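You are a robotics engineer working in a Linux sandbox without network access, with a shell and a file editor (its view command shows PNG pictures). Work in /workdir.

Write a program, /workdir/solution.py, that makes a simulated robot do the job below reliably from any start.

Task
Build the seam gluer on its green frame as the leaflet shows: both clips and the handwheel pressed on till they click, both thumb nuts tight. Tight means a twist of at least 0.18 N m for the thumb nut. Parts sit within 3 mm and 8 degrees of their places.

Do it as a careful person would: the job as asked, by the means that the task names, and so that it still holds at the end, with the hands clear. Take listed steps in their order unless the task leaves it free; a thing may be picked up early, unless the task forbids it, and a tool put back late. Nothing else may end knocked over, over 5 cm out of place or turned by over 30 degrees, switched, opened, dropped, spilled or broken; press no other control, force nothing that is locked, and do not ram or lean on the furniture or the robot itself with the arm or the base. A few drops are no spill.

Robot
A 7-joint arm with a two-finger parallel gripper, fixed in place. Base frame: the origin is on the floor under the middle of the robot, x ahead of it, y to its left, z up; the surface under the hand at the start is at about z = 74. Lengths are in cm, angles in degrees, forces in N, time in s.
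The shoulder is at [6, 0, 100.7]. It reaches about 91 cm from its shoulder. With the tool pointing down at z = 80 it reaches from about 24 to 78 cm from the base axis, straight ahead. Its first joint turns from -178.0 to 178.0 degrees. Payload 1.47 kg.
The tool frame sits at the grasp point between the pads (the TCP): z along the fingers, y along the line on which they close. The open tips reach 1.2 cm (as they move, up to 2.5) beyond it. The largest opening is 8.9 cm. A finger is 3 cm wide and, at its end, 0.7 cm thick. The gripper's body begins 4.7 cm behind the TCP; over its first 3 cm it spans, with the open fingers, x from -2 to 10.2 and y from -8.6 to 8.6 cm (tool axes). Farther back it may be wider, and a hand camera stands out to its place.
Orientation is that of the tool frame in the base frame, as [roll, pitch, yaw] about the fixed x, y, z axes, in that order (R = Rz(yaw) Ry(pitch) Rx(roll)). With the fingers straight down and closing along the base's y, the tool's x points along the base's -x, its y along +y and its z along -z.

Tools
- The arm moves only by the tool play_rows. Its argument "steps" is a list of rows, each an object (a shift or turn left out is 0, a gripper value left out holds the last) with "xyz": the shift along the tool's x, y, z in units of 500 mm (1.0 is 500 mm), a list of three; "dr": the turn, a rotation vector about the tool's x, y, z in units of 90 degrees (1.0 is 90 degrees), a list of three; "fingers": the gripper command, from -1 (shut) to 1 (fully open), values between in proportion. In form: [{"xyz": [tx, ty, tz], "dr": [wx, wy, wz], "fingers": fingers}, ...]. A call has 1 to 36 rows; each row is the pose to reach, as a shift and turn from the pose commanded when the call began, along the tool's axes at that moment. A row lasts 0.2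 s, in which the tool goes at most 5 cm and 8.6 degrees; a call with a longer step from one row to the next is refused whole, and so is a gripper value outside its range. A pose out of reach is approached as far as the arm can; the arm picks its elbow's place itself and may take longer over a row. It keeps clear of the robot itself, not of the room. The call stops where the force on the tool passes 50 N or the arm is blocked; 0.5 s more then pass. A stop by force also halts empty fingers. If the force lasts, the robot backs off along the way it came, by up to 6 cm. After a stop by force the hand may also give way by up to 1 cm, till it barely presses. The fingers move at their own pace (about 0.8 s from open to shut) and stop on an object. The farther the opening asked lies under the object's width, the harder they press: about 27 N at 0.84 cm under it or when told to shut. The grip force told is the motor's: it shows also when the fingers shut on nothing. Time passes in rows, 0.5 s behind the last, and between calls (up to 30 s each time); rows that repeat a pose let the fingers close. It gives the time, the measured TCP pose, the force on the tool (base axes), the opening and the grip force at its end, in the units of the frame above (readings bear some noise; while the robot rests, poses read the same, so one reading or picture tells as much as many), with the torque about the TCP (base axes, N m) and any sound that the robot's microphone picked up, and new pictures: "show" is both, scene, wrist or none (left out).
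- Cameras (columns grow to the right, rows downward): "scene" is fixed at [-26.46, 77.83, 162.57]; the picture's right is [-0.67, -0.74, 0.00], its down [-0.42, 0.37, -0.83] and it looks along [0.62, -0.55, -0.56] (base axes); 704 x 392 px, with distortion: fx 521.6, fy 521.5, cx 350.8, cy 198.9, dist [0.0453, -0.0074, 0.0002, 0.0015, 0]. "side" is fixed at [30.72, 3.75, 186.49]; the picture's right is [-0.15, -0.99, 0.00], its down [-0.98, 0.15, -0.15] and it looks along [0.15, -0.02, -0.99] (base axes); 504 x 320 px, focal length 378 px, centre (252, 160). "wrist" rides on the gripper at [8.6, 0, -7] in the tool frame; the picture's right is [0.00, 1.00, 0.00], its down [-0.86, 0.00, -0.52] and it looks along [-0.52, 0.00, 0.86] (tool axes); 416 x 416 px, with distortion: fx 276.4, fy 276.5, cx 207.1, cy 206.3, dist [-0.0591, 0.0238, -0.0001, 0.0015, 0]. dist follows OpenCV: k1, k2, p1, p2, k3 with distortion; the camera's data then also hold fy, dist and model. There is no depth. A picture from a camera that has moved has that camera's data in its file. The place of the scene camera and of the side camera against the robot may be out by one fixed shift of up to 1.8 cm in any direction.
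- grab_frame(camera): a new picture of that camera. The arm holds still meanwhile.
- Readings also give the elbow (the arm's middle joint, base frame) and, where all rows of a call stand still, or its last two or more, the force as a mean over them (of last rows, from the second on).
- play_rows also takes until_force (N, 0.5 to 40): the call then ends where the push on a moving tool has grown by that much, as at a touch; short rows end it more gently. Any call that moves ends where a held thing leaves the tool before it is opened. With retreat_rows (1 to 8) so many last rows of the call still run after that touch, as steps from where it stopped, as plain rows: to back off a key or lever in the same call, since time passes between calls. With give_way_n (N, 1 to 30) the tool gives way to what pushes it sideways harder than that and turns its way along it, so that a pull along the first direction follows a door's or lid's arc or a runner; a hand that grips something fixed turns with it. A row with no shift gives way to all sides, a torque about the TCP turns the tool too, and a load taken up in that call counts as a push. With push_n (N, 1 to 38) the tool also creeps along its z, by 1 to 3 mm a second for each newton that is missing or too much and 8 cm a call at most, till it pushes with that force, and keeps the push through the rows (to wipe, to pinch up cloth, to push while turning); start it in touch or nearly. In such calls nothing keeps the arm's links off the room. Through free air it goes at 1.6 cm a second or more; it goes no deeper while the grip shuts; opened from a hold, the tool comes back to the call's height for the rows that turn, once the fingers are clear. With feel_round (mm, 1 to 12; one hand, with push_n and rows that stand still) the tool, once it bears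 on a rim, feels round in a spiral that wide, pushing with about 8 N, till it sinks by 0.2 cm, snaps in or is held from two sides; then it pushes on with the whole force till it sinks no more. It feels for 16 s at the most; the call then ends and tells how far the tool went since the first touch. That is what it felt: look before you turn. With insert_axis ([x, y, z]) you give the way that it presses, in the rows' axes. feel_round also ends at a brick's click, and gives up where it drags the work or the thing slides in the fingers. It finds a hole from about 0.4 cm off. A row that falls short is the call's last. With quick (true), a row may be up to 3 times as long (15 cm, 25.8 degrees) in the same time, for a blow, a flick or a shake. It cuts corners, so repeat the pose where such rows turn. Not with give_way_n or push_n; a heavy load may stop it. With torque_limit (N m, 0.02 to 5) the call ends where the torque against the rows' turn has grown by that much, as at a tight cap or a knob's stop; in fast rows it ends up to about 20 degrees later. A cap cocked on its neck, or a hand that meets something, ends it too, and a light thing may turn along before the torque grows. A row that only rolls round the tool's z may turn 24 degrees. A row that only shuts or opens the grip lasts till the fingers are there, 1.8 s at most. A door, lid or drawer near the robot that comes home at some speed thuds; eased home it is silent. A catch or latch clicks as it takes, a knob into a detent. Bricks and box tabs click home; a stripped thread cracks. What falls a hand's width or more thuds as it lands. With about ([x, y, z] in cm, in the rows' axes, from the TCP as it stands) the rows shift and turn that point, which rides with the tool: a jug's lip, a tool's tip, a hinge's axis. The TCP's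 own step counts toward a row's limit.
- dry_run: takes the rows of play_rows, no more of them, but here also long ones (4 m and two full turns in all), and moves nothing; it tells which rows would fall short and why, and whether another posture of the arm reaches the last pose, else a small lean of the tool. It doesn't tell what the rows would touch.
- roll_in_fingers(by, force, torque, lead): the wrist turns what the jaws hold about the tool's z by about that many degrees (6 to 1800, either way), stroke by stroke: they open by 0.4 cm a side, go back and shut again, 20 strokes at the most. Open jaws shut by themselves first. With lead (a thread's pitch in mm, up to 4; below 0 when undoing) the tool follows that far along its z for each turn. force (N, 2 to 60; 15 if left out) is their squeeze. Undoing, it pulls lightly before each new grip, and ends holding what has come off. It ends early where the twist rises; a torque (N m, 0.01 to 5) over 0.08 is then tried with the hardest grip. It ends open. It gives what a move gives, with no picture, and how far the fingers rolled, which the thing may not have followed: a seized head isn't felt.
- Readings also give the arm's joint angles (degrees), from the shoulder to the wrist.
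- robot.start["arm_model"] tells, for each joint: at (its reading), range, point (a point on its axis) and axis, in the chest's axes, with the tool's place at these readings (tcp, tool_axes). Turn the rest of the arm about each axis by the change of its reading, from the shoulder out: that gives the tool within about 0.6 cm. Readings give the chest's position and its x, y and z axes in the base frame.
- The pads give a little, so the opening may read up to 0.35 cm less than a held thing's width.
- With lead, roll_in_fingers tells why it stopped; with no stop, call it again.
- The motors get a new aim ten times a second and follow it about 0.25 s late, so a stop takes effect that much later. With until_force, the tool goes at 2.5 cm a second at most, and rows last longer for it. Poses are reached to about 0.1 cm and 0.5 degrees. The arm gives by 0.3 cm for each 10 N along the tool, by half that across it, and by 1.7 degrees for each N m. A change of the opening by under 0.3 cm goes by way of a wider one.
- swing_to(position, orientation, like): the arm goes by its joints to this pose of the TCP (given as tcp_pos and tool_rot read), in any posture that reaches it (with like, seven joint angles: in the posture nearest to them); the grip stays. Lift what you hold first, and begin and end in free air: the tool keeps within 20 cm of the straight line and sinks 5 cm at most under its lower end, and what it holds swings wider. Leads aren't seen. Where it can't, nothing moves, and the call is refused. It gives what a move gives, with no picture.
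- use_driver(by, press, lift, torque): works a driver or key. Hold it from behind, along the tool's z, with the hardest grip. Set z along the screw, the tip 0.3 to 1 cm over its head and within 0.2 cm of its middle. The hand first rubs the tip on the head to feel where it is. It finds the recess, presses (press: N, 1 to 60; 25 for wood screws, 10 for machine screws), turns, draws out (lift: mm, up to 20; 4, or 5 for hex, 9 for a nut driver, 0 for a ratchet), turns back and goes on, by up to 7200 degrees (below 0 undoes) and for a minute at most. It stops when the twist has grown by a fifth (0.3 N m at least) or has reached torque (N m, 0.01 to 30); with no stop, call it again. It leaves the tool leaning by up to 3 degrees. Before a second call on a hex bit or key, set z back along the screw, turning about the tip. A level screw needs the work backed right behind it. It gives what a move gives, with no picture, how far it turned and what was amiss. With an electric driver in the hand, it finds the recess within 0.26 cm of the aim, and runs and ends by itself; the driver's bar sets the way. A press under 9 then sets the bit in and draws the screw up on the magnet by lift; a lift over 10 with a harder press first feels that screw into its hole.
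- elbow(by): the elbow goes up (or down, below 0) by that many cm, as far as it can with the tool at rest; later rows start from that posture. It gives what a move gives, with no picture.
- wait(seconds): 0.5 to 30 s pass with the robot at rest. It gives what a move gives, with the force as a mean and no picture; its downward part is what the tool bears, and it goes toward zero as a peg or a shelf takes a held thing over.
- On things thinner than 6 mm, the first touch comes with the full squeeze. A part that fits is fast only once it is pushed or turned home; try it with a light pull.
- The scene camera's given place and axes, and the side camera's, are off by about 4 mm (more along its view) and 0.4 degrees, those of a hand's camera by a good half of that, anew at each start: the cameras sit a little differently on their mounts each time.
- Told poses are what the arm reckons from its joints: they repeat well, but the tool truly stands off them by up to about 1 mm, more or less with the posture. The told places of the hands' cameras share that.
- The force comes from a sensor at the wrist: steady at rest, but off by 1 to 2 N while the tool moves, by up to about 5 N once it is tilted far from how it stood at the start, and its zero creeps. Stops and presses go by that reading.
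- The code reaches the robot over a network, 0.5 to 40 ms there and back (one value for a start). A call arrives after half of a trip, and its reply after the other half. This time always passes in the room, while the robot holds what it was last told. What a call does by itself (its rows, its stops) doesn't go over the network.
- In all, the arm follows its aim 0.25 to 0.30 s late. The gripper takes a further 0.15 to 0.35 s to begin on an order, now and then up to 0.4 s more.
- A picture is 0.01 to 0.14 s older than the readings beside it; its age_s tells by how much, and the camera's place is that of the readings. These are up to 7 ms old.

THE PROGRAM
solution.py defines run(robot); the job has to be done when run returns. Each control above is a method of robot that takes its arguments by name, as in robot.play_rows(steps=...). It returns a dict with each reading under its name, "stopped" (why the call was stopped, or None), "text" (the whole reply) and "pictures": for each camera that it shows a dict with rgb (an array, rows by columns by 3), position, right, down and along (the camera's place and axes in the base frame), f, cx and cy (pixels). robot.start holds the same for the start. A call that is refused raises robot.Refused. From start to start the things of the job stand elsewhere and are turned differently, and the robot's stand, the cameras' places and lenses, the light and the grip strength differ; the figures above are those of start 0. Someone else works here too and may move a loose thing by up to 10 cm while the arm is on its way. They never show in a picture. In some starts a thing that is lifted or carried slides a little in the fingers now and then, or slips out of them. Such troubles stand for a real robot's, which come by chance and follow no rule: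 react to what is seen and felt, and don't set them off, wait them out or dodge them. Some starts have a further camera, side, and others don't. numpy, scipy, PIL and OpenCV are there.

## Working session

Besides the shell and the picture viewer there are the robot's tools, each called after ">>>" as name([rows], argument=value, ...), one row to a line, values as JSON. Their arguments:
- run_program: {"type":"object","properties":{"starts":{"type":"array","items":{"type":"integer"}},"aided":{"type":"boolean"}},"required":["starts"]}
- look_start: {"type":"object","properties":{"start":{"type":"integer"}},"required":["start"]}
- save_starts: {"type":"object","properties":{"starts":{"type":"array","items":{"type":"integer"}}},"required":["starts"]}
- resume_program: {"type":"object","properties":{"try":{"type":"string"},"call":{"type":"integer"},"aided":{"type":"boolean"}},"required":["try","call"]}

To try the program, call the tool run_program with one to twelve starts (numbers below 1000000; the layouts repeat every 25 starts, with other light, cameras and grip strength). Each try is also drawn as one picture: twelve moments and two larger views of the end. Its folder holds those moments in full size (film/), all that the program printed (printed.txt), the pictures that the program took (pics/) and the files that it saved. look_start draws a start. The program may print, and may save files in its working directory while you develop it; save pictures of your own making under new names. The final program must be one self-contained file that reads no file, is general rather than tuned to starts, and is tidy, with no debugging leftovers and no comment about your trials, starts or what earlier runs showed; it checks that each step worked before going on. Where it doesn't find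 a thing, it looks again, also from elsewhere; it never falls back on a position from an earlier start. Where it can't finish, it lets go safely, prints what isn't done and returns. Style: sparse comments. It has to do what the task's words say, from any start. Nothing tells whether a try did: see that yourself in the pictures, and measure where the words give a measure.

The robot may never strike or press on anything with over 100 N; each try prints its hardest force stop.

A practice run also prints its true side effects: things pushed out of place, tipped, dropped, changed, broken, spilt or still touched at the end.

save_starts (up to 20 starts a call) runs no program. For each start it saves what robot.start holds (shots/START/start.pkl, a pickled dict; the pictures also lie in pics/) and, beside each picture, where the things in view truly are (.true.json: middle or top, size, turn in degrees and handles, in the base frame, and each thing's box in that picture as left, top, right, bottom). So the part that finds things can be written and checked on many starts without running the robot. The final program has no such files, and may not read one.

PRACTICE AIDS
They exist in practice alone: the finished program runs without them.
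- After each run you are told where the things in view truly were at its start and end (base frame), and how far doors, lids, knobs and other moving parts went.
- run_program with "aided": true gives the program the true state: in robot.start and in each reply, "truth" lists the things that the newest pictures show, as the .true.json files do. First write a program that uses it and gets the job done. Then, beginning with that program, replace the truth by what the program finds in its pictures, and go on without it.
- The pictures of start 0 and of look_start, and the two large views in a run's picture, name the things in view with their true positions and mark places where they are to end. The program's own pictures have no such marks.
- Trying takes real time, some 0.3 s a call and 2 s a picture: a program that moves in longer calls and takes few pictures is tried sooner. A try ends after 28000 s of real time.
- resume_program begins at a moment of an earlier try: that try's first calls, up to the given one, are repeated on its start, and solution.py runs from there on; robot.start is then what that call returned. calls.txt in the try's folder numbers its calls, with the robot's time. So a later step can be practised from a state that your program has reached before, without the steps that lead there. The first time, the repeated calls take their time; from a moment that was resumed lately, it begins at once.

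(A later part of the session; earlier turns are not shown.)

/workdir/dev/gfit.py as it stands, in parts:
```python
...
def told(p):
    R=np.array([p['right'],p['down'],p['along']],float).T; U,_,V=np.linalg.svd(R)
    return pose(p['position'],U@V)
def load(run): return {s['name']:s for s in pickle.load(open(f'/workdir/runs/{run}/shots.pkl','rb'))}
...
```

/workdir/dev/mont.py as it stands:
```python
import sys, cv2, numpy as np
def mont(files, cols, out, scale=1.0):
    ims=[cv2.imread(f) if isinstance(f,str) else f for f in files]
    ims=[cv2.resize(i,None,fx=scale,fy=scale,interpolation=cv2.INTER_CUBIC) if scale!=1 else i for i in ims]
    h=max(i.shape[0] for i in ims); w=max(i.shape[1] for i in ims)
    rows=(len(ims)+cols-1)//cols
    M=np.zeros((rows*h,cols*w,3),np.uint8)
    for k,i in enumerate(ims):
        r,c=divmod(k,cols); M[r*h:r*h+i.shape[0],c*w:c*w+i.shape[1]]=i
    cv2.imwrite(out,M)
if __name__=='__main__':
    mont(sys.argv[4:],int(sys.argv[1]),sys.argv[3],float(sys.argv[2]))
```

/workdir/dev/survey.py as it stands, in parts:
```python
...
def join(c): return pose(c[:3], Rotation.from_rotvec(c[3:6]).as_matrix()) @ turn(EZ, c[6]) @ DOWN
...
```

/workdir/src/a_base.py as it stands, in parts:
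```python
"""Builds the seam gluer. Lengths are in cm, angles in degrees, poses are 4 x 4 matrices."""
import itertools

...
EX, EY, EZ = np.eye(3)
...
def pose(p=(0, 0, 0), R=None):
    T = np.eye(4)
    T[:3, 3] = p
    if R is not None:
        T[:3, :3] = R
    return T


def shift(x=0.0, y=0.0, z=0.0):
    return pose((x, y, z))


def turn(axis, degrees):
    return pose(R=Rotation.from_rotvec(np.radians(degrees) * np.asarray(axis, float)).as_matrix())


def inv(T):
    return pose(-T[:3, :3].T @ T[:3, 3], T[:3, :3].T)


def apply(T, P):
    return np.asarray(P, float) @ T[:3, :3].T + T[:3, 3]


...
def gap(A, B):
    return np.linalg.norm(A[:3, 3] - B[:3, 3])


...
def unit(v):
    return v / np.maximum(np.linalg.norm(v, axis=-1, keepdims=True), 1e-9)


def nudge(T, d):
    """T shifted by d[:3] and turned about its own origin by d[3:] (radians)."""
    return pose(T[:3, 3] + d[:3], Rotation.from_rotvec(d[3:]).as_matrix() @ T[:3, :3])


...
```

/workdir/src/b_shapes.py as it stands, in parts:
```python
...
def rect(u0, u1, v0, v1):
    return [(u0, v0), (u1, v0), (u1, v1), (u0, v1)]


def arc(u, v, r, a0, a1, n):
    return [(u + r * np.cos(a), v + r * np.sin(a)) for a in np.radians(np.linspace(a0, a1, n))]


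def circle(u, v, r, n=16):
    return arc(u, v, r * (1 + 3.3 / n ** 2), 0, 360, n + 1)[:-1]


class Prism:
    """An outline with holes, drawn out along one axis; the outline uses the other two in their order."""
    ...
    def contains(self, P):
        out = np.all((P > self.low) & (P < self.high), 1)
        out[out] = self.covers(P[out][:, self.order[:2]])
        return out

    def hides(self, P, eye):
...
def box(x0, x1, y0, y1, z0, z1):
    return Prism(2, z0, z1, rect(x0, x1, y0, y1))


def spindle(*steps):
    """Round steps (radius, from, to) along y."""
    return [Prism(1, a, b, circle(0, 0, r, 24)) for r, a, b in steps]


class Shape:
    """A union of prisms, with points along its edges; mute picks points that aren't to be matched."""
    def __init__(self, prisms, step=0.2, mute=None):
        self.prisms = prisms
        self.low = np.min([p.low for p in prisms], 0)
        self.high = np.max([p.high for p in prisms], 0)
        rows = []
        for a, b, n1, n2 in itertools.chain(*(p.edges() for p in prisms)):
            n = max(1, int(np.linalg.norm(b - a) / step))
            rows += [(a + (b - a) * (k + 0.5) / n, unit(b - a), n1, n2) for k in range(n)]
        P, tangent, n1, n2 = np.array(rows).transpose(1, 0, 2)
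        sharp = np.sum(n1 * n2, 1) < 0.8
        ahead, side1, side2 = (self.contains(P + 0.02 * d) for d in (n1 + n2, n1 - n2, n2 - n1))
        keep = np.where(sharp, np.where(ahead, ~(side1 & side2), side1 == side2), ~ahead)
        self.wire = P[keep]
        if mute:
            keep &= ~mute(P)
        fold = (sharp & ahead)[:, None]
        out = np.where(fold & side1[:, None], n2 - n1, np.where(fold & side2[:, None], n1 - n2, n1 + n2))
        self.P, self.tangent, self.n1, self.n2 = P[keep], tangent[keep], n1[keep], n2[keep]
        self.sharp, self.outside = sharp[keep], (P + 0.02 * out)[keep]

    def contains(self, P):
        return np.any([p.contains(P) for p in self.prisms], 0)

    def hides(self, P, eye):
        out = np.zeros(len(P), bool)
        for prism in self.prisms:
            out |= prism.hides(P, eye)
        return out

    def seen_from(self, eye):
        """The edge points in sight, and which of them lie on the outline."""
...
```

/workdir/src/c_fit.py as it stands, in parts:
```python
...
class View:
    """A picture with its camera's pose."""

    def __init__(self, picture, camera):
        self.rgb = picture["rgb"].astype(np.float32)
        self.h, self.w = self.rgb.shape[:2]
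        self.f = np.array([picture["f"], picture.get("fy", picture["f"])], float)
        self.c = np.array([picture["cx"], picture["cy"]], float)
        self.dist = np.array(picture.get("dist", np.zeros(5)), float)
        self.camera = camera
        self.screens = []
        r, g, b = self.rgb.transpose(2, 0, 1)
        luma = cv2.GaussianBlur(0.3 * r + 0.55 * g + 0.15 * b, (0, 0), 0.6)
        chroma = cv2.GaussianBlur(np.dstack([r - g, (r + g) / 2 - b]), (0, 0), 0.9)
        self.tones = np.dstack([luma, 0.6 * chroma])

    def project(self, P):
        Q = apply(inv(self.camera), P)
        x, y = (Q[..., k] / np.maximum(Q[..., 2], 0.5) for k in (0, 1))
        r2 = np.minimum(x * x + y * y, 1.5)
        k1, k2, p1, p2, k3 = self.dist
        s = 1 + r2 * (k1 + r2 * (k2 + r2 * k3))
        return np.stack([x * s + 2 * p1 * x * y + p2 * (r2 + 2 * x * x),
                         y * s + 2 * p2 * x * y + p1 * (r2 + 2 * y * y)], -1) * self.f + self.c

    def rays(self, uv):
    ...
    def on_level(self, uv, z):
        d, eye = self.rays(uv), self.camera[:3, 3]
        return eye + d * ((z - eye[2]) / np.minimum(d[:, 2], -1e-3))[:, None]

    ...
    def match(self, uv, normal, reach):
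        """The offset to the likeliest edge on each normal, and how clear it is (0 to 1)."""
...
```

View /workdir/out/m.png

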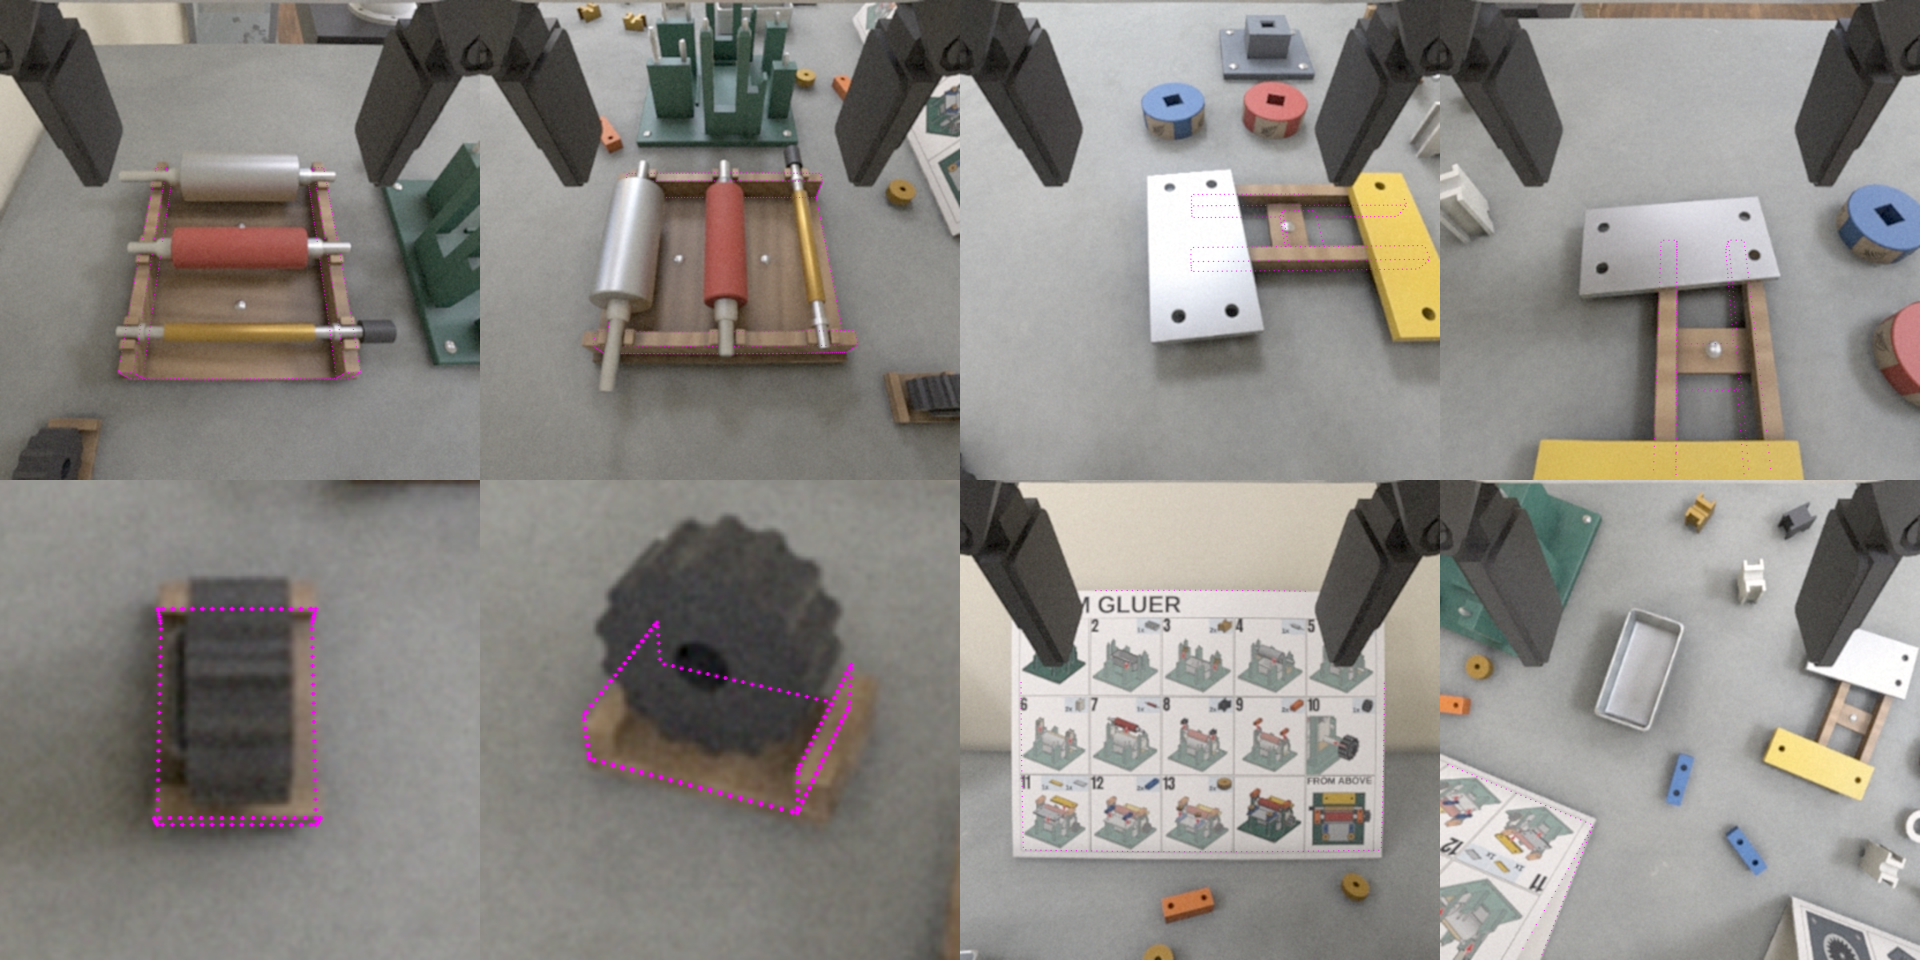

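```bash
cd /workdir; cat > src/d_parts.py <<'EOF'


# ---------------------------------------------------------------- the kit

def slider(height, top, bottom):
    def outline(w):
        return ([(-w, 0)] + (arc(0, 0, 0.53, 180, 0, 7) if bottom else []) + [(w, 0), (w, height)]
                + (arc(0, height, 0.53, 0, -180, 7) if top else []) + [(-w, height)])
    return Shape([Prism(1, -0.96, -0.675, outline(1.6)), Prism(1, -0.675, 0.675, outline(1.06)),
                  Prism(1, 0.675, 0.96, outline(1.6))], 0.15)


def slab(x, y, height, bore, holes):
    return Shape([Prism(2, 0, height, rect(-x, x, -y, y), *(circle(u, v, bore) for u, v in holes))], 0.2)


def rounded(x, y, r):
    return [p for k, (u, v) in enumerate(((1, 1), (-1, 1), (-1, -1), (1, -1)))
            for p in arc(u * (x - r), v * (y - r), r, 90 * k, 90 * k + 90, 4)]


def roller(radius, tail):
    return Shape(spindle((0.45, -tail, -6.35), (0.73, -6.35, -5), (radius, -5, 5), (0.73, 5, 6.35), (0.45, 6.35, 8.6)))


def frame_shape():
    prisms = [box(-9.8, 8.2, -9, 9, 0, 0.93)]
    upright = [(-2.2, 0.93), (3.99, 0.93), (3.99, 7.57), (3.85, 7.57), (3.29, 6.97), (3.29, 6.16), (2.2, 6.16),
               (2.2, 11.65), (1.1, 11.65), (1.1, 3.93), (-1.1, 3.93), (-1.1, 11.65), (-2.2, 11.65)]
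    for s in (1, -1):
        prisms += [Prism(1, s * 6.83, s * 8.01, upright),
                   box(-7.88, -3.55, s * 3.7, s * 5.12, 0.93, 7.35), box(5.0, 7.41, s * 3.7, s * 5.12, 0.93, 6.9),
                   Prism(1, -3, 3, rect(min(s * 3.1, s * 3.5), max(s * 3.1, s * 3.5), 0.93, 1.45)),
                   box(-2, 2, s * 5.9, s * 6.3, 0.93, 1.45)]
        prisms += [Prism(2, z0, z1, circle(x, s * y, r, 12)) for x, y, r, z0, z1 in (
            (1.66, 7.42, 0.26, 11.65, 12.5), (-1.66, 7.42, 0.26, 11.65, 12.5), (-6.92, 4.4, 0.28, 7.35, 10.55),
            (-4.12, 4.4, 0.25, 7.35, 9.35), (6.23, 4.4, 0.25, 6.9, 8.12))]
    return Shape(prisms, 0.3, lambda P: (abs(P[:, 2] - 11.45) < 0.35) & (abs(P[:, 1]) > 6))


SHAPES = dict(
    frame=frame_shape(),
    rack=Shape([box(-9.25, 9.25, -8, 8, 0, 0.45), box(-9.25, 9.25, 7, 8, 0.45, 2.9), box(-9.25, 9.25, -8, -7, 0.45, 2.9)], 0.3),
    rest=Shape([box(-7.5, 7.5, 2, 3, 0, 1.4), box(-7.5, 7.5, -3, -2, 0, 1.4), box(-1.2, 1.2, -2, 2, 0, 0.6)], 0.3),
    pan=Shape([Prism(2, 3.45, 3.6, rounded(2.9, 5.7, 0.63), rounded(2.7, 5.5, 0.43)),
               Prism(2, 0.2, 3.45, rounded(2.75, 5.55, 0.6), rounded(2.6, 5.4, 0.45)),
               Prism(2, 0, 0.2, rounded(2.75, 5.55, 0.6))], 0.25),
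    bronze=slider(1.8, True, False), white=slider(3.8, True, True), black=slider(2.08, False, True),
    steel=roller(2.2, 10.8), red=roller(1.6, 8.6),
    rod=Shape(spindle((0.38, -8.25, -5), (0.54, -6.7, -6.3), (0.6, -5, 5), (0.38, 5, 8.25), (0.54, 6.3, 6.7), (0.78, 8.25, 10.4))),
    clip=slab(2.4, 0.9, 1.4, 0.28, [(1.66, 0), (-1.66, 0)]),
    wheel=Shape([Prism(1, -0.9, 0.9, circle(0, 0, 2.09, 24), circle(0, 0, 0.5)), Prism(1, -1.12, -0.9, circle(0, 0, 1.25, 24))]),
    yellow=slab(1.9, 5.6, 0.8, 0.34, [(0, 4.4), (0, -4.4)]),
    feed=slab(2.9, 5.6, 0.6, 0.355, [(u, v) for u in (1.4, -1.4) for v in (4.4, -4.4)]),
    guide=slab(2.7, 0.8, 1.2, 0.35, [(1.4, 0), (-1.4, 0)]),
    nut=Shape([Prism(2, 0, 0.4, circle(0, 0, 0.7), circle(0, 0, 0.28)), Prism(2, 0.4, 1.42, circle(0, 0, 1.28, 24), circle(0, 0, 0.28))], 0.15))
EOF
cat > dev/truth.py <<'EOF'
from gfit import *
exec(open('/workdir/src/d_parts.py').read())
NAMES={'low bronze bearing':'bronze','tall white bearing':'white','black pressure block':'black','steel paste roller':'steel','red rubber roller':'red','brass metering rod':'rod','paste pan':'pan','feed table':'feed','yellow delivery plate':'yellow','blue side guide':'guide','orange clip':'clip','thumb nut':'nut','handwheel':'wheel'}
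def data(s): return pickle.load(open(f'/workdir/data/s{s}.pkl','rb'))
def truths(s):
    pics,st,t0=data(s); out={}
    for t in [t0]+[p['truth'] for p in pics]:
        for o in (t['things'] if isinstance(t,dict) else t): out[(o['name'],tuple(o['centre']))]=o
    R=[]
    for o in out.values():
        k=next((v for n,v in NAMES.items() if n in o['name']),None)
        if k is None: R.append((o['name'],None,o)); continue
        sh=SHAPES[k]; yaw=o['yaw']+(90 if k in('bronze','white','black','clip','guide','pan','feed','yellow') else 0)
        if k=='wheel': yaw=0
        R.append((k,pose(o['centre'])@turn(EZ,yaw)@pose(-(sh.low+sh.high)/2),o))
    return R
if __name__=='__main__':
    print([(k,o['centre'],o['size'],o['yaw']) for k,T,o in truths(2) if T is None or k=='wheel'])
    C={}
    for s in range(12):
        pics=data(s)[0]; tr=truths(s); print(s,len([1 for k,T,o in tr if T is not None]),[(k,o['tilt'],o['foot_top_z']) for k,T,o in tr if k in('feed','yellow') and o['tilt']],end='; ')
        red=[T for k,T,o in tr if k=='red'][0]; F=shift(red[0,3],red[1,3]+23.5,74)
        for p in pics[:8]:
            v=View(p,told(p)); lg=np.log(v.rgb+6); tab=np.median(lg[:240].reshape(-1,3),0)
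            hsv=lg-lg.mean(2,keepdims=True)
            for k,T,o in tr+[('frame',F,0),('rack',F@shift(0,-23.5,0),0)]:
                if T is None: continue
                sh=SHAPES[k]; g=np.mgrid[sh.low[0]+.15:sh.high[0]:.25,sh.low[1]+.15:sh.high[1]:.25].reshape(2,-1).T
                z={'frame':.8,'rack':2.8,'pan':.1}.get(k,0 if k in('steel','red','rod','wheel') else sh.high[2]-.6 if k in('bronze','white') else sh.high[2]-.1)
                P=np.c_[g,0*g[:,0]+z]; P=P[sh.contains(P)]
                if k in('steel','red','rod'): P=P[abs(P[:,1])<4.7]
                uv=v.project(apply(T,P))
                if not((uv>3).all() and (uv[:,0]<412).all() and (uv[:,1]<235).all()): continue
                c=np.median(lg[uv[:,1].round().astype(int),uv[:,0].round().astype(int)],0)-tab
                C.setdefault(k,[]).append([c.mean(),c[0]-c[1],c[1]-c[2]])
    print()
    for k,c in C.items(): c=np.array(c); print(k,len(c),'med',np.median(c,0).round(2),'lo',np.percentile(c,3,0).round(2),'hi',np.percentile(c,97,0).round(2))
EOF
cd dev; python3 truth.py
```

```text
[]
0 16 []; 1 16 []; 2 16 []; 3 16 [('yellow', 21, [74.0, 77.3])]; 4 16 []; 5 17 []; 6 16 [('yellow', 9, [74.0, 76.5])]; 7 16 [('feed', 8, [74.0, 76.3])]; 8 16 [('yellow', 9, [74.0, 76.5])]; 9 16 [('feed', 9, [74.0, 76.4])]; 10 16 []; 11 16 []; 
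white 36 med [ 0.31  0.01 -0.01] lo [ 0.08 -0.01 -0.05] hi [0.5  0.07 0.02]
steel 14 med [0.07 0.01 0.01] lo [-0.06 -0.04 -0.05] hi [0.28 0.03 0.06]
clip 15 med [-0.22  0.59  0.54] lo [-0.38  0.52  0.38] hi [0.05 0.64 0.68]
bronze 43 med [-0.29  0.23  0.53] lo [-0.68  0.07  0.25] hi [0.11 0.28 0.69]
black 42 med [-0.63  0.   -0.05] lo [-0.89 -0.04 -0.13] hi [-0.1   0.03 -0.  ]
guide 42 med [-0.23 -0.33 -0.42] lo [-0.41 -0.44 -0.48] hi [ 0.19 -0.23 -0.25]
yellow 20 med [0.12 0.12 0.73] lo [-0.02  0.01  0.48] hi [0.26 0.19 0.9 ]
nut 19 med [-0.26  0.26  0.7 ] lo [-0.51  0.21  0.55] hi [0.31 0.31 0.8 ]
rod 6 med [-0.35  0.3   0.72] lo [-0.42  0.23  0.45] hi [-0.2  0.3  0.8]
pan 10 med [ 0.15  0.01 -0.03] lo [-0.17 -0.06 -0.12] hi [ 0.44  0.02 -0.  ]
feed 4 med [ 0.3  -0.02 -0.04] lo [ 0.13 -0.04 -0.06] hi [0.41 0.02 0.  ]
```

```bash
cd /workdir; python3 - <<'EOF'
s=open('src/c_fit.py').read()
s=s.replace('''    def __init__(self, picture, camera):
        self.rgb''','''    def __init__(self, picture, camera, screens=()):
        self.rgb''').replace('''        self.screens = []
''','''        self.screens = list(screens)
''').replace('''        self.tones = np.dstack([luma, 0.6 * chroma])
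''','''        self.tones = np.dstack([luma, 0.6 * chroma])
        self.open = np.ones((self.h, self.w), np.uint8)
        for shape, T in self.screens:
            for prism in shape.prisms:
                corners = self.project(apply(T, list(itertools.product(*zip(prism.low, prism.high)))))
                cv2.fillConvexPoly(self.open, cv2.convexHull(corners.astype(np.int32)), 0)
        log = np.log(cv2.GaussianBlur(self.rgb, (0, 0), 0.8) + 6)
        tint = np.dstack([log.mean(2), log[..., 0] - log[..., 1], log[..., 1] - log[..., 2]])
        dull = (self.open > 0) & (np.abs(tint[..., 1:]).max(2) < 0.25)
        self.tint = tint - np.median(tint[dull if dull.any() else self.open > 0], 0)
''')
s+='''
    def pull(self, P, normal, origin):
        """How far each point moves along its normal in the picture as a body shifts and turns about origin."""
        uv = self.project(P)
        g = np.stack([np.sum((self.project(P + 0.01 * e) - uv) * normal, 1) / 0.01 for e in np.eye(3)], 1)
        return np.c_[g, np.cross(P - origin, g)]

    def residuals(self, shape, T, reach, others=()):
        k, uv, normal, outline = self.edges(shape, T, others)
        if len(k) < 6:
            return np.zeros((0, 3)), np.zeros((0, 2)), np.zeros(0), np.zeros(0), np.zeros(0, bool)
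        offset, clear = self.match(uv, normal, reach)
        return apply(T, shape.P[k]), normal, offset, clear * np.maximum(1 - (offset / (reach + 0.5)) ** 2, 0) ** 2, outline


def leeway(across, up, tilt, spin):
    """The motions that a fit may use, each at its usual size."""
    return np.diag([across, across, up, *np.radians([tilt, tilt, spin])])


def fit(shape, start, views, slack, others=(), reaches=(4, 3, 2, 1.5)):
    """Pulls the shape's edges onto those in the pictures. Gives the pose and the share of edges found."""
    T, d, found, seen = start, np.zeros(slack.shape[1]), 0.0, 0.0
    for reach in reaches:
        H, b, found, seen = np.eye(len(d)), -d, 0.0, 0.0
        for view in views:
            P, normal, offset, weight, outline = view.residuals(shape, T, reach, others)
            J = view.pull(P, normal, T[:3, 3]) @ slack
            H, b = H + J.T @ (J * weight[:, None]), b + J.T @ (offset * weight)
            found, seen = found + weight @ (1 + outline), seen + np.sum(1 + outline)
        d = d + np.linalg.solve(H, b)
        T = nudge(start, slack @ d)
    return T, found / (seen + 10)


def likeness(tint, colour):
    """How well tints (brightness, red over green, green over blue, all against the table's) suit a colour."""
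    miss = np.maximum(np.maximum(colour[0::2] - tint, tint - colour[1::2]), 0) / np.float32([0.15, 0.07, 0.09])
    return np.exp(-0.5 * np.sum(miss ** 2, -1))


class Flat:
    """A square of one picture, laid out on level planes, in which outlines are searched for."""
    CELL, WAYS = 0.25, 12

    def __init__(self, view, centre, radius):
        self.view, self.levels = view, {}
        steps = np.arange(-int(radius / self.CELL), int(radius / self.CELL) + 1) * self.CELL
        self.xy = np.stack(np.meshgrid(centre[0] + steps, centre[1] + steps, indexing="ij"), -1)
        blur = 0.3 * self.CELL * view.f[0] / np.linalg.norm(view.camera[:3, 3] - centre)
        self.tint = cv2.GaussianBlur(view.tint, (0, 0), blur)

    def level(self, z):
        """The tints at this height, and for each direction how clear an edge runs that way."""
        z = round(z * 2.5) / 2.5
        if z not in self.levels:
            uv = self.view.project(np.dstack([self.xy, np.full(self.xy.shape[:2], z)])).astype(np.float32)
            tint = cv2.remap(self.tint, uv, None, cv2.INTER_LINEAR, borderMode=cv2.BORDER_REPLICATE)
            seen = cv2.erode(cv2.remap(self.view.open, uv, None, cv2.INTER_NEAREST), np.ones((3, 3), np.uint8))
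            gy, gx = (cv2.Sobel(tint, -1, *d) / 4 for d in ((1, 0), (0, 1)))
            c, s, n = (np.sum(a, 2) for a in (gx * gx - gy * gy, 2 * gx * gy, gx * gx + gy * gy))
            c, s = c * seen / (n + 0.1 ** 2), s * seen / (n + 0.1 ** 2)
            ways = np.float32(2 * np.pi * np.arange(self.WAYS) / self.WAYS)
            edges = [cv2.GaussianBlur(np.maximum(-c * np.cos(a) - s * np.sin(a), 0) ** 2, (3, 3), 0.7) for a in ways]
            self.levels[z] = np.where(seen[..., None], tint, np.float32(9)), edges
        return self.levels[z]

    def gather(self, maps, P, window):
        total, (i0, i1, j0, j1) = 0, window
        for plane, (i, j) in zip(maps, np.round(P[:, :2] / self.CELL).astype(int)):
            total = total + plane[i0 + i:i1 + i, j0 + j:j1 + j]
        return total / len(P)

    def spots(self, kind, rest, count):
        """The likeliest poses of a thing that lies like rest, turned about the vertical."""
        P, tangent, skin = kind.plan(rest)
        radius = np.linalg.norm(P[:, :2], axis=1).max()
        pad = int(radius / self.CELL) + 2
        like = likeness(self.level(np.median(skin[:, 2]))[0], kind.colour).astype(np.float32)
        hopeful = cv2.blur(like, (pad, pad))[pad:-pad, pad:-pad] > 0.08
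        if not hopeful.any():
            return []
        (i0, j0), (i1, j1) = np.argwhere(hopeful).min(0) + pad, np.argwhere(hopeful).max(0) + pad + 1
        planes = [self.level(z)[1] for z in P[:, 2]]
        span = kind.span(rest)
        yaws = np.linspace(0, span, int(np.radians(span) * radius / 0.45) + 1, endpoint=False)
        best, which = np.zeros((i1 - i0, j1 - j0), np.float32), np.zeros((i1 - i0, j1 - j0))
        for yaw in yaws:
            ways = np.round((np.degrees(np.arctan2(tangent[:, 1], tangent[:, 0])) + yaw) / 180 * self.WAYS).astype(int)
            Z = turn(EZ, yaw)
            score = self.gather([p[w % self.WAYS] for p, w in zip(planes, ways)], apply(Z, P), (i0, i1, j0, j1))
            score *= self.gather([like] * len(skin), apply(Z, skin), (i0, i1, j0, j1))
            which[score > best] = yaw
            best = np.maximum(best, score)
        peaks = np.argwhere((best == ndimage.maximum_filter(best, 7)) & (best > 0.04))
        peaks = sorted(peaks, key=lambda p: -best[p[0], p[1]])[:count]
        return [(best[i, j], shift(*self.xy[i0 + i, j0 + j]) @ turn(EZ, which[i, j]) @ rest) for i, j in peaks]
'''
open('src/c_fit.py','w').write(s)
s=open('src/d_parts.py').read()
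s=s[:s.index('SHAPES = dict(')]
s+='''class Kind:
    """A sort of thing. twins are the turns that leave it the same; colour bounds its tint."""

    def __init__(self, name, shape, colour, twins="z", count=1):
        self.name, self.shape, self.colour, self.count = name, shape, np.float32(colour), count
        self.middle = (shape.low + shape.high) / 2
        self.round = "xyz".index(twins[1]) if twins.startswith("o") else None
        axes = ["xyz".index(a) for a in twins if self.round is None]
        self.twins = [np.eye(4)] + [pose(self.middle) @ turn(np.eye(3)[a], 180) @ pose(-self.middle) for a in axes]
        self.plans = {}

    def lying(self, R, level):
        """The pose with this turn that rests on the level."""
        return shift(z=level - apply(R, self.shape.wire)[:, 2].min()) @ R

    def span(self, rest):
        """The turn about the vertical after which it looks the same."""
        if self.round is not None:
            return 0 if abs(rest[2, self.round]) > 0.9 else 360
        return 180 if any((rest @ S @ inv(rest))[2, 2] > 0.9 for S in self.twins[1:]) else 360

    def plan(self, rest):
        """Seen from above: points and directions of its lower edges, and points of its surface."""
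        key = rest.round(2).tobytes()
        if key not in self.plans:
            eye = apply(inv(rest), [0, 0, 1e4])
            k = self.shape.seen_from(eye)[0]
            P, tangent = apply(rest, self.shape.P[k]), self.shape.tangent[k] @ rest[:3, :3].T
            k = np.flatnonzero((abs(tangent[:, 2]) < 0.8) & (P[:, 2] < P[:, 2].min() + 4))
            k = k[np.linspace(0, len(k) - 1, 56).astype(int)]
            skin = self.shape.skin[~self.shape.hides(self.shape.skin + 0.2 * unit(eye), eye)]
            self.plans[key] = P[k], tangent[k], apply(rest, skin[np.linspace(0, len(skin) - 1, 20).astype(int)])
        return self.plans[key]


GREEN = (-1.3, 0.1, -0.8, -0.2, -0.05, 0.35)
WOOD = (-0.9, 0.3, 0.15, 0.42, 0.15, 0.45)
METAL = (-0.5, 0.9, -0.08, 0.08, -0.14, 0.14)
BRASS = (-0.9, 0.4, 0.1, 0.36, 0.42, 0.95)
BLACK = (-2.0, -0.35, -0.07, 0.07, -0.16, 0.05)

FRAME = Kind("frame", frame_shape(), GREEN, "")
RACK = Kind("rack", Shape([box(-9.25, 9.25, -8, 8, 0, 0.45), box(-9.25, 9.25, 7, 8, 0.45, 2.9),
                           box(-9.25, 9.25, -8, -7, 0.45, 2.9)], 0.3), WOOD)
REST = Kind("plate rest", Shape([box(-7.5, 7.5, 2, 3, 0, 1.4), box(-7.5, 7.5, -3, -2, 0, 1.4),
                                 box(-1.2, 1.2, -2, 2, 0, 0.6)], 0.3), WOOD)
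PAN = Kind("paste pan", Shape([Prism(2, 3.45, 3.6, rounded(2.9, 5.7, 0.63), rounded(2.7, 5.5, 0.43)),
                               Prism(2, 0.2, 3.45, rounded(2.75, 5.55, 0.6), rounded(2.6, 5.4, 0.45)),
                               Prism(2, 0, 0.2, rounded(2.75, 5.55, 0.6))], 0.25), METAL)
LOW = Kind("low bronze bearing", slider(1.8, True, False), BRASS, "z", 2)
TALL = Kind("tall white bearing", slider(3.8, True, True), (0.12, 1.2, -0.05, 0.1, -0.08, 0.12), "xyz", 2)
BLOCK = Kind("black pressure block", slider(2.08, False, True), BLACK, "z", 2)
STEEL = Kind("steel paste roller", roller(2.2, 10.8), METAL, "oy")
RUBBER = Kind("red rubber roller", roller(1.6, 8.6), (-0.8, 0.2, 0.55, 1.2, -0.1, 0.25), "oy")
ROD = Kind("brass metering rod", Shape(spindle((0.38, -8.25, -5), (0.54, -6.7, -6.3), (0.6, -5, 5), (0.38, 5, 8.25),
                                               (0.54, 6.3, 6.7), (0.78, 8.25, 10.4))), BRASS, "oy")
CLIP = Kind("orange clip", slab(2.4, 0.9, 1.4, 0.28, [(1.66, 0), (-1.66, 0)]), (-0.8, 0.3, 0.45, 0.8, 0.3, 0.8), "z", 2)
WHEEL = Kind("handwheel", Shape([Prism(1, -0.9, 0.9, circle(0, 0, 2.09, 24), circle(0, 0, 0.5)),
                                 Prism(1, -1.12, -0.9, circle(0, 0, 1.25, 24))]), BLACK, "oy")
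PLATE = Kind("yellow delivery plate", slab(1.9, 5.6, 0.8, 0.34, [(0, 4.4), (0, -4.4)]),
             (-0.3, 0.6, -0.02, 0.24, 0.42, 1.05), "xyz")
FEED = Kind("feed table", slab(2.9, 5.6, 0.6, 0.355, [(u, v) for u in (1.4, -1.4) for v in (4.4, -4.4)]), METAL, "xyz")
GUIDE = Kind("blue side guide", slab(2.7, 0.8, 1.2, 0.35, [(1.4, 0), (-1.4, 0)]),
             (-0.8, 0.4, -0.6, -0.2, -0.6, -0.2), "xyz", 2)
NUT = Kind("thumb nut", Shape([Prism(2, 0, 0.4, circle(0, 0, 0.7), circle(0, 0, 0.28)),
                               Prism(2, 0.4, 1.42, circle(0, 0, 1.28, 24), circle(0, 0, 0.28))], 0.15), BRASS, "oz", 2)
PARTS = (PAN, LOW, STEEL, ROD, TALL, RUBBER, BLOCK, CLIP, WHEEL, PLATE, FEED, GUIDE, NUT)
'''
open('src/d_parts.py','w').write(s)
s=open('src/b_shapes.py').read()
s=s.replace('''(P + 0.02 * out)[keep]

''','''(P + 0.02 * out)[keep]

    @functools.cached_property
    def skin(self):
        """Points just under the surface, about evenly spread."""
        step = np.clip(np.linalg.norm(self.high - self.low) / 25, 0.2, 0.4)
        P = np.vstack([np.stack(np.meshgrid(*(np.linspace(a + 0.04, b - 0.04, int((b - a) / step) + 2)
                                              for a, b in zip(p.low, p.high))), -1).reshape(-1, 3) for p in self.prisms])
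        P = P[self.contains(P)]
        return P[~np.all([self.contains(P + s * 0.7 * step * e) for e in np.eye(3) for s in (1, -1)], 0)]

''')
open('src/b_shapes.py','w').write(s)
s=open('src/a_base.py').read().replace('import itertools','import functools\nimport itertools'); open('src/a_base.py','w').write(s)
EOF
cat > src/e_hand.py <<'EOF'


# ---------------------------------------------------------------- the hand

def fingertip(width):
    """How far the tips reach beyond the TCP at this opening."""
    return np.sqrt(5.5 ** 2 - (width / 2 - 0.9) ** 2) - 2.99


def hand_boxes(width):
    """The hand's room as low and high corners in tool axes; the first four are the fingers."""
    h, tip = width / 2, fingertip(width)
    sided = [(1.55, 0.72, tip - 1.0, tip), (1.55, 1.45, tip - 4.0, tip - 1.0),
             (1.7, 2.3, tip - 4.8, tip - 4.0), (2.0, 4.2, -9.0, tip - 4.8)]
    boxes = [((-x, min(s * h, s * (h + t)), z0), (x, max(s * h, s * (h + t)), z1)) for x, t, z0, z1 in sided for s in (1, -1)]
    return np.array(boxes + [((-2.0, -4.2, -7.7), (2.0, 4.2, -4.57)), ((-3.8, -5.2, -17.0), (3.8, 5.2, -7.7)),
                             ((-4.8, -4.8, -30.0), (4.8, 4.8, -17.0)), ((6.7, -1.8, -10.2), (11.0, 1.8, -5.7)),
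                             ((3.0, -0.8, -13.5), (8.0, 0.8, -8.5))])


@functools.lru_cache(32)
def finger_screen(width):
    """What of the hand can hide things from its camera."""
    h, tip = width / 2, fingertip(width)
    return Shape([box(-x, x, s * (h + 0.03), s * (h + t), z0, z1) for s in (1, -1) for x, t, z0, z1 in (
        (1.62, 0.8, tip - 4.2, tip + 0.05), (1.1, 1.45, tip - 4.2, tip - 1.2), (1.8, 4.2, -6, tip - 3.9))]
        + [box(-2, 2, -4.4, 4.4, -7, min(tip - 4.2, -2.6))], 9)
EOF
cat > dev/truth.py <<'EOF'
from gfit import *
import time
for f in ('d_parts','e_hand'): exec(open(f'/workdir/src/{f}.py').read())
def data(s): return pickle.load(open(f'/workdir/data/s{s}.pkl','rb'))
def toolpose(p): return pose(p['tcp'],Rotation.from_euler('xyz',p['rot'],degrees=True).as_matrix())
def views(s): return [View(p,told(p),[(finger_screen(round(p['w'],1)),toolpose(p))]) for p in data(s)[0]]
def truepose(k,o):
    yaw=o['yaw']+(90 if k not in (STEEL,RUBBER,ROD,NUT) else 0)
    return pose(o['centre'])@turn(EZ,yaw)@pose(-k.middle)
def truths(s):
    t=data(s)[2]; t=t['things'] if isinstance(t,dict) else t
    return [(k,truepose(k,o),o) for o in t for k in PARTS if k.name==o['name']]
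EOF
cat > dev/t3.py <<'EOF'
from truth import *
def rests(k):
    I=np.eye(4)
    if k in (PLATE,FEED): return [k.lying(I,74+z) for z in (0,.7,1.4)]
    if k in (STEEL,RUBBER,ROD): return [shift(z=77.4)]
    return [k.lying(I,74+(.35 if k is WHEEL else 0))]
for s in map(int,sys.argv[1:]):
    t0=time.time(); V=views(s)[:8]; F=[Flat(v,v.on_level([[207,170]],74)[0],42) for v in V]; tr=truths(s); print('start',s)
    for k in (FRAME,RACK,REST)+PARTS:
        t1=time.time(); seeds=sorted([x for f in F for r in rests(k) for x in f.spots(k,r,k.count+2)],key=lambda x:-x[0]); keep=[]
        for sc,T in seeds:
            if all(gap(T,U)>1.5 for _,U in keep): keep.append((sc,T))
        t2=time.time(); out=[]
        for sc,T in keep[:k.count+3]:
            T,q=fit(k.shape,T,V,leeway(.5,1,10,8) if k in(PLATE,FEED) else leeway(.5,.05,.1,8))
            e=[np.linalg.norm(apply(T,k.middle)-o['centre']) for kk,U,o in tr if kk is k]
            out.append(f"{'*' if e and min(e)<.6 else ''}({T[0,3]:.0f},{T[1,3]:.0f}) {sc:.2f}/{q:.2f}")
        print(f' {k.name[-10:]:10s}',' '.join(out),f'[{t2-t1:.1f} {time.time()-t2:.1f}]')
    print(time.time()-t0)
EOF
cd dev; python3 t3.py 1 8
```

```text
start 1
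 frame      (57,-2) 0.34/0.48 (57,-4) 0.23/0.21 (57,-6) 0.23/0.15 (54,-2) 0.20/0.12 [0.9 0.9]
 rack       (59,-27) 0.23/0.25 (57,-25) 0.23/0.24 (10,31) 0.08/0.28 (73,-19) 0.07/0.20 [0.6 0.1]
 plate rest (61,-28) 0.34/0.23 (61,-26) 0.33/0.28 (61,-29) 0.29/0.24 (55,-19) 0.24/0.15 [0.6 0.1]
 paste pan  *(69,28) 0.66/0.60 (54,41) 0.42/0.32 (56,-15) 0.39/0.21 (79,14) 0.38/0.29 [0.6 0.2]
 ze bearing (64,-25) 0.37/0.26 (64,-29) 0.31/0.21 (39,3) 0.31/0.41 (82,-16) 0.30/0.33 (81,-20) 0.29/0.35 [0.3 0.1]
 ste roller (70,27) 0.44/0.35 *(49,-26) 0.33/0.38 (79,0) 0.28/0.40 (82,-3) 0.28/0.37 [2.0 0.2]
 tering rod (64,-22) 0.22/0.36 (64,-30) 0.20/0.30 (64,-19) 0.13/0.27 (65,-16) 0.13/0.23 [0.2 0.2]
 te bearing *(52,26) 0.40/0.63 (82,-19) 0.33/0.35 (78,-22) 0.33/0.29 (49,-23) 0.32/0.14 (77,-17) 0.32/0.43 [0.3 0.2]
 ber roller *(57,-26) 0.35/0.66 (57,-21) 0.16/0.19 (57,-32) 0.13/0.14 (58,-19) 0.09/0.12 [0.2 0.2]
 sure block (20,10) 0.63/0.21 (20,5) 0.62/0.24 (20,8) 0.62/0.22 (20,3) 0.62/0.22 (20,12) 0.61/0.22 [0.2 0.2]
 range clip (72,-26) 0.48/0.70 *(55,-40) 0.46/0.73 (82,-11) 0.10/0.44 (92,-14) 0.09/0.38 (80,-18) 0.08/0.43 [0.1 0.1]
 handwheel  (22,8) 0.55/0.14 (22,3) 0.55/0.15 (23,13) 0.54/0.17 (21,14) 0.54/0.16 [0.5 0.1]
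 very plate *(65,41) 0.53/0.73 (65,-24) 0.13/0.27 (62,41) 0.13/0.39 (62,-25) 0.13/0.23 [0.3 0.1]
 feed table *(54,41) 0.51/0.68 (69,28) 0.50/0.44 (69,29) 0.48/0.44 (53,42) 0.37/0.48 [1.6 0.1]
 side guide *(54,15) 0.46/0.61 *(33,23) 0.45/0.75 (51,52) 0.16/0.24 (50,53) 0.15/0.22 (51,54) 0.14/0.23 [0.1 0.1]
 thumb nut  *(78,-39) 0.51/0.76 (39,4) 0.25/0.37 (38,3) 0.24/0.38 (65,36) 0.22/0.25 (64,-15) 0.20/0.55 [0.0 0.1]
11.67426085472107
start 8
 frame      (57,-8) 0.33/0.25 (53,-6) 0.21/0.12 (51,-7) 0.19/0.12 (57,-5) 0.15/0.14 [0.9 0.9]
 rack       (60,-31) 0.26/0.20 (57,-31) 0.25/0.19 (57,-32) 0.25/0.20 (9,32) 0.11/0.26 [0.6 0.2]
 plate rest (57,36) 0.41/0.50 (60,36) 0.33/0.40 (61,-32) 0.33/0.20 (56,-31) 0.32/0.14 [0.5 0.1]
 paste pan  *(71,8) 0.65/0.75 (42,34) 0.50/0.25 (41,35) 0.44/0.26 (80,-22) 0.42/0.32 [0.5 0.2]
 ze bearing (64,-34) 0.39/0.19 *(51,7) 0.34/0.48 (64,-29) 0.33/0.19 (85,-22) 0.32/0.23 (62,26) 0.29/0.25 [0.2 0.1]
 ste roller (71,7) 0.42/0.33 *(50,-31) 0.31/0.43 (20,4) 0.31/0.14 (20,7) 0.28/0.09 [1.6 0.2]
 tering rod (64,-25) 0.22/0.27 (64,-27) 0.22/0.29 (63,32) 0.14/0.19 (55,35) 0.14/0.21 [0.2 0.2]
 te bearing *(51,15) 0.41/0.68 (85,-27) 0.38/0.31 (81,-27) 0.36/0.33 (83,-27) 0.35/0.37 *(59,9) 0.34/0.45 [0.3 0.2]
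 ber roller *(57,-30) 0.36/0.54 (57,45) 0.09/0.18 (59,50) 0.09/0.18 (60,-23) 0.06/0.11 [0.1 0.2]
 sure block (20,8) 0.62/0.20 (20,11) 0.61/0.22 (19,14) 0.61/0.23 (19,18) 0.61/0.21 (19,15) 0.60/0.22 [0.2 0.2]
 range clip *(73,-3) 0.52/0.79 (63,-46) 0.46/0.67 (57,-34) 0.10/0.18 (57,-29) 0.10/0.15 (57,-32) 0.10/0.15 [0.0 0.1]
 handwheel  (20,16) 0.54/0.16 (20,12) 0.54/0.15 (22,11) 0.54/0.16 (59,55) 0.53/0.33 [0.4 0.1]
 very plate (62,29) 0.62/0.46 *(61,30) 0.56/0.84 (64,-30) 0.16/0.28 (59,34) 0.14/0.30 [0.3 0.1]
 feed table *(41,35) 0.55/0.72 (41,35) 0.50/0.45 (71,8) 0.46/0.50 (71,9) 0.42/0.37 [1.4 0.1]
 side guide *(68,18) 0.46/0.72 *(69,30) 0.45/0.69 (51,48) 0.16/0.29 (50,48) 0.15/0.19 (51,49) 0.14/0.16 [0.1 0.1]
 thumb nut  (74,-17) 0.51/0.67 *(83,-40) 0.49/0.73 (60,25) 0.26/0.28 (41,-10) 0.24/0.43 (51,7) 0.24/0.39 [0.0 0.1]
10.779263496398926
```

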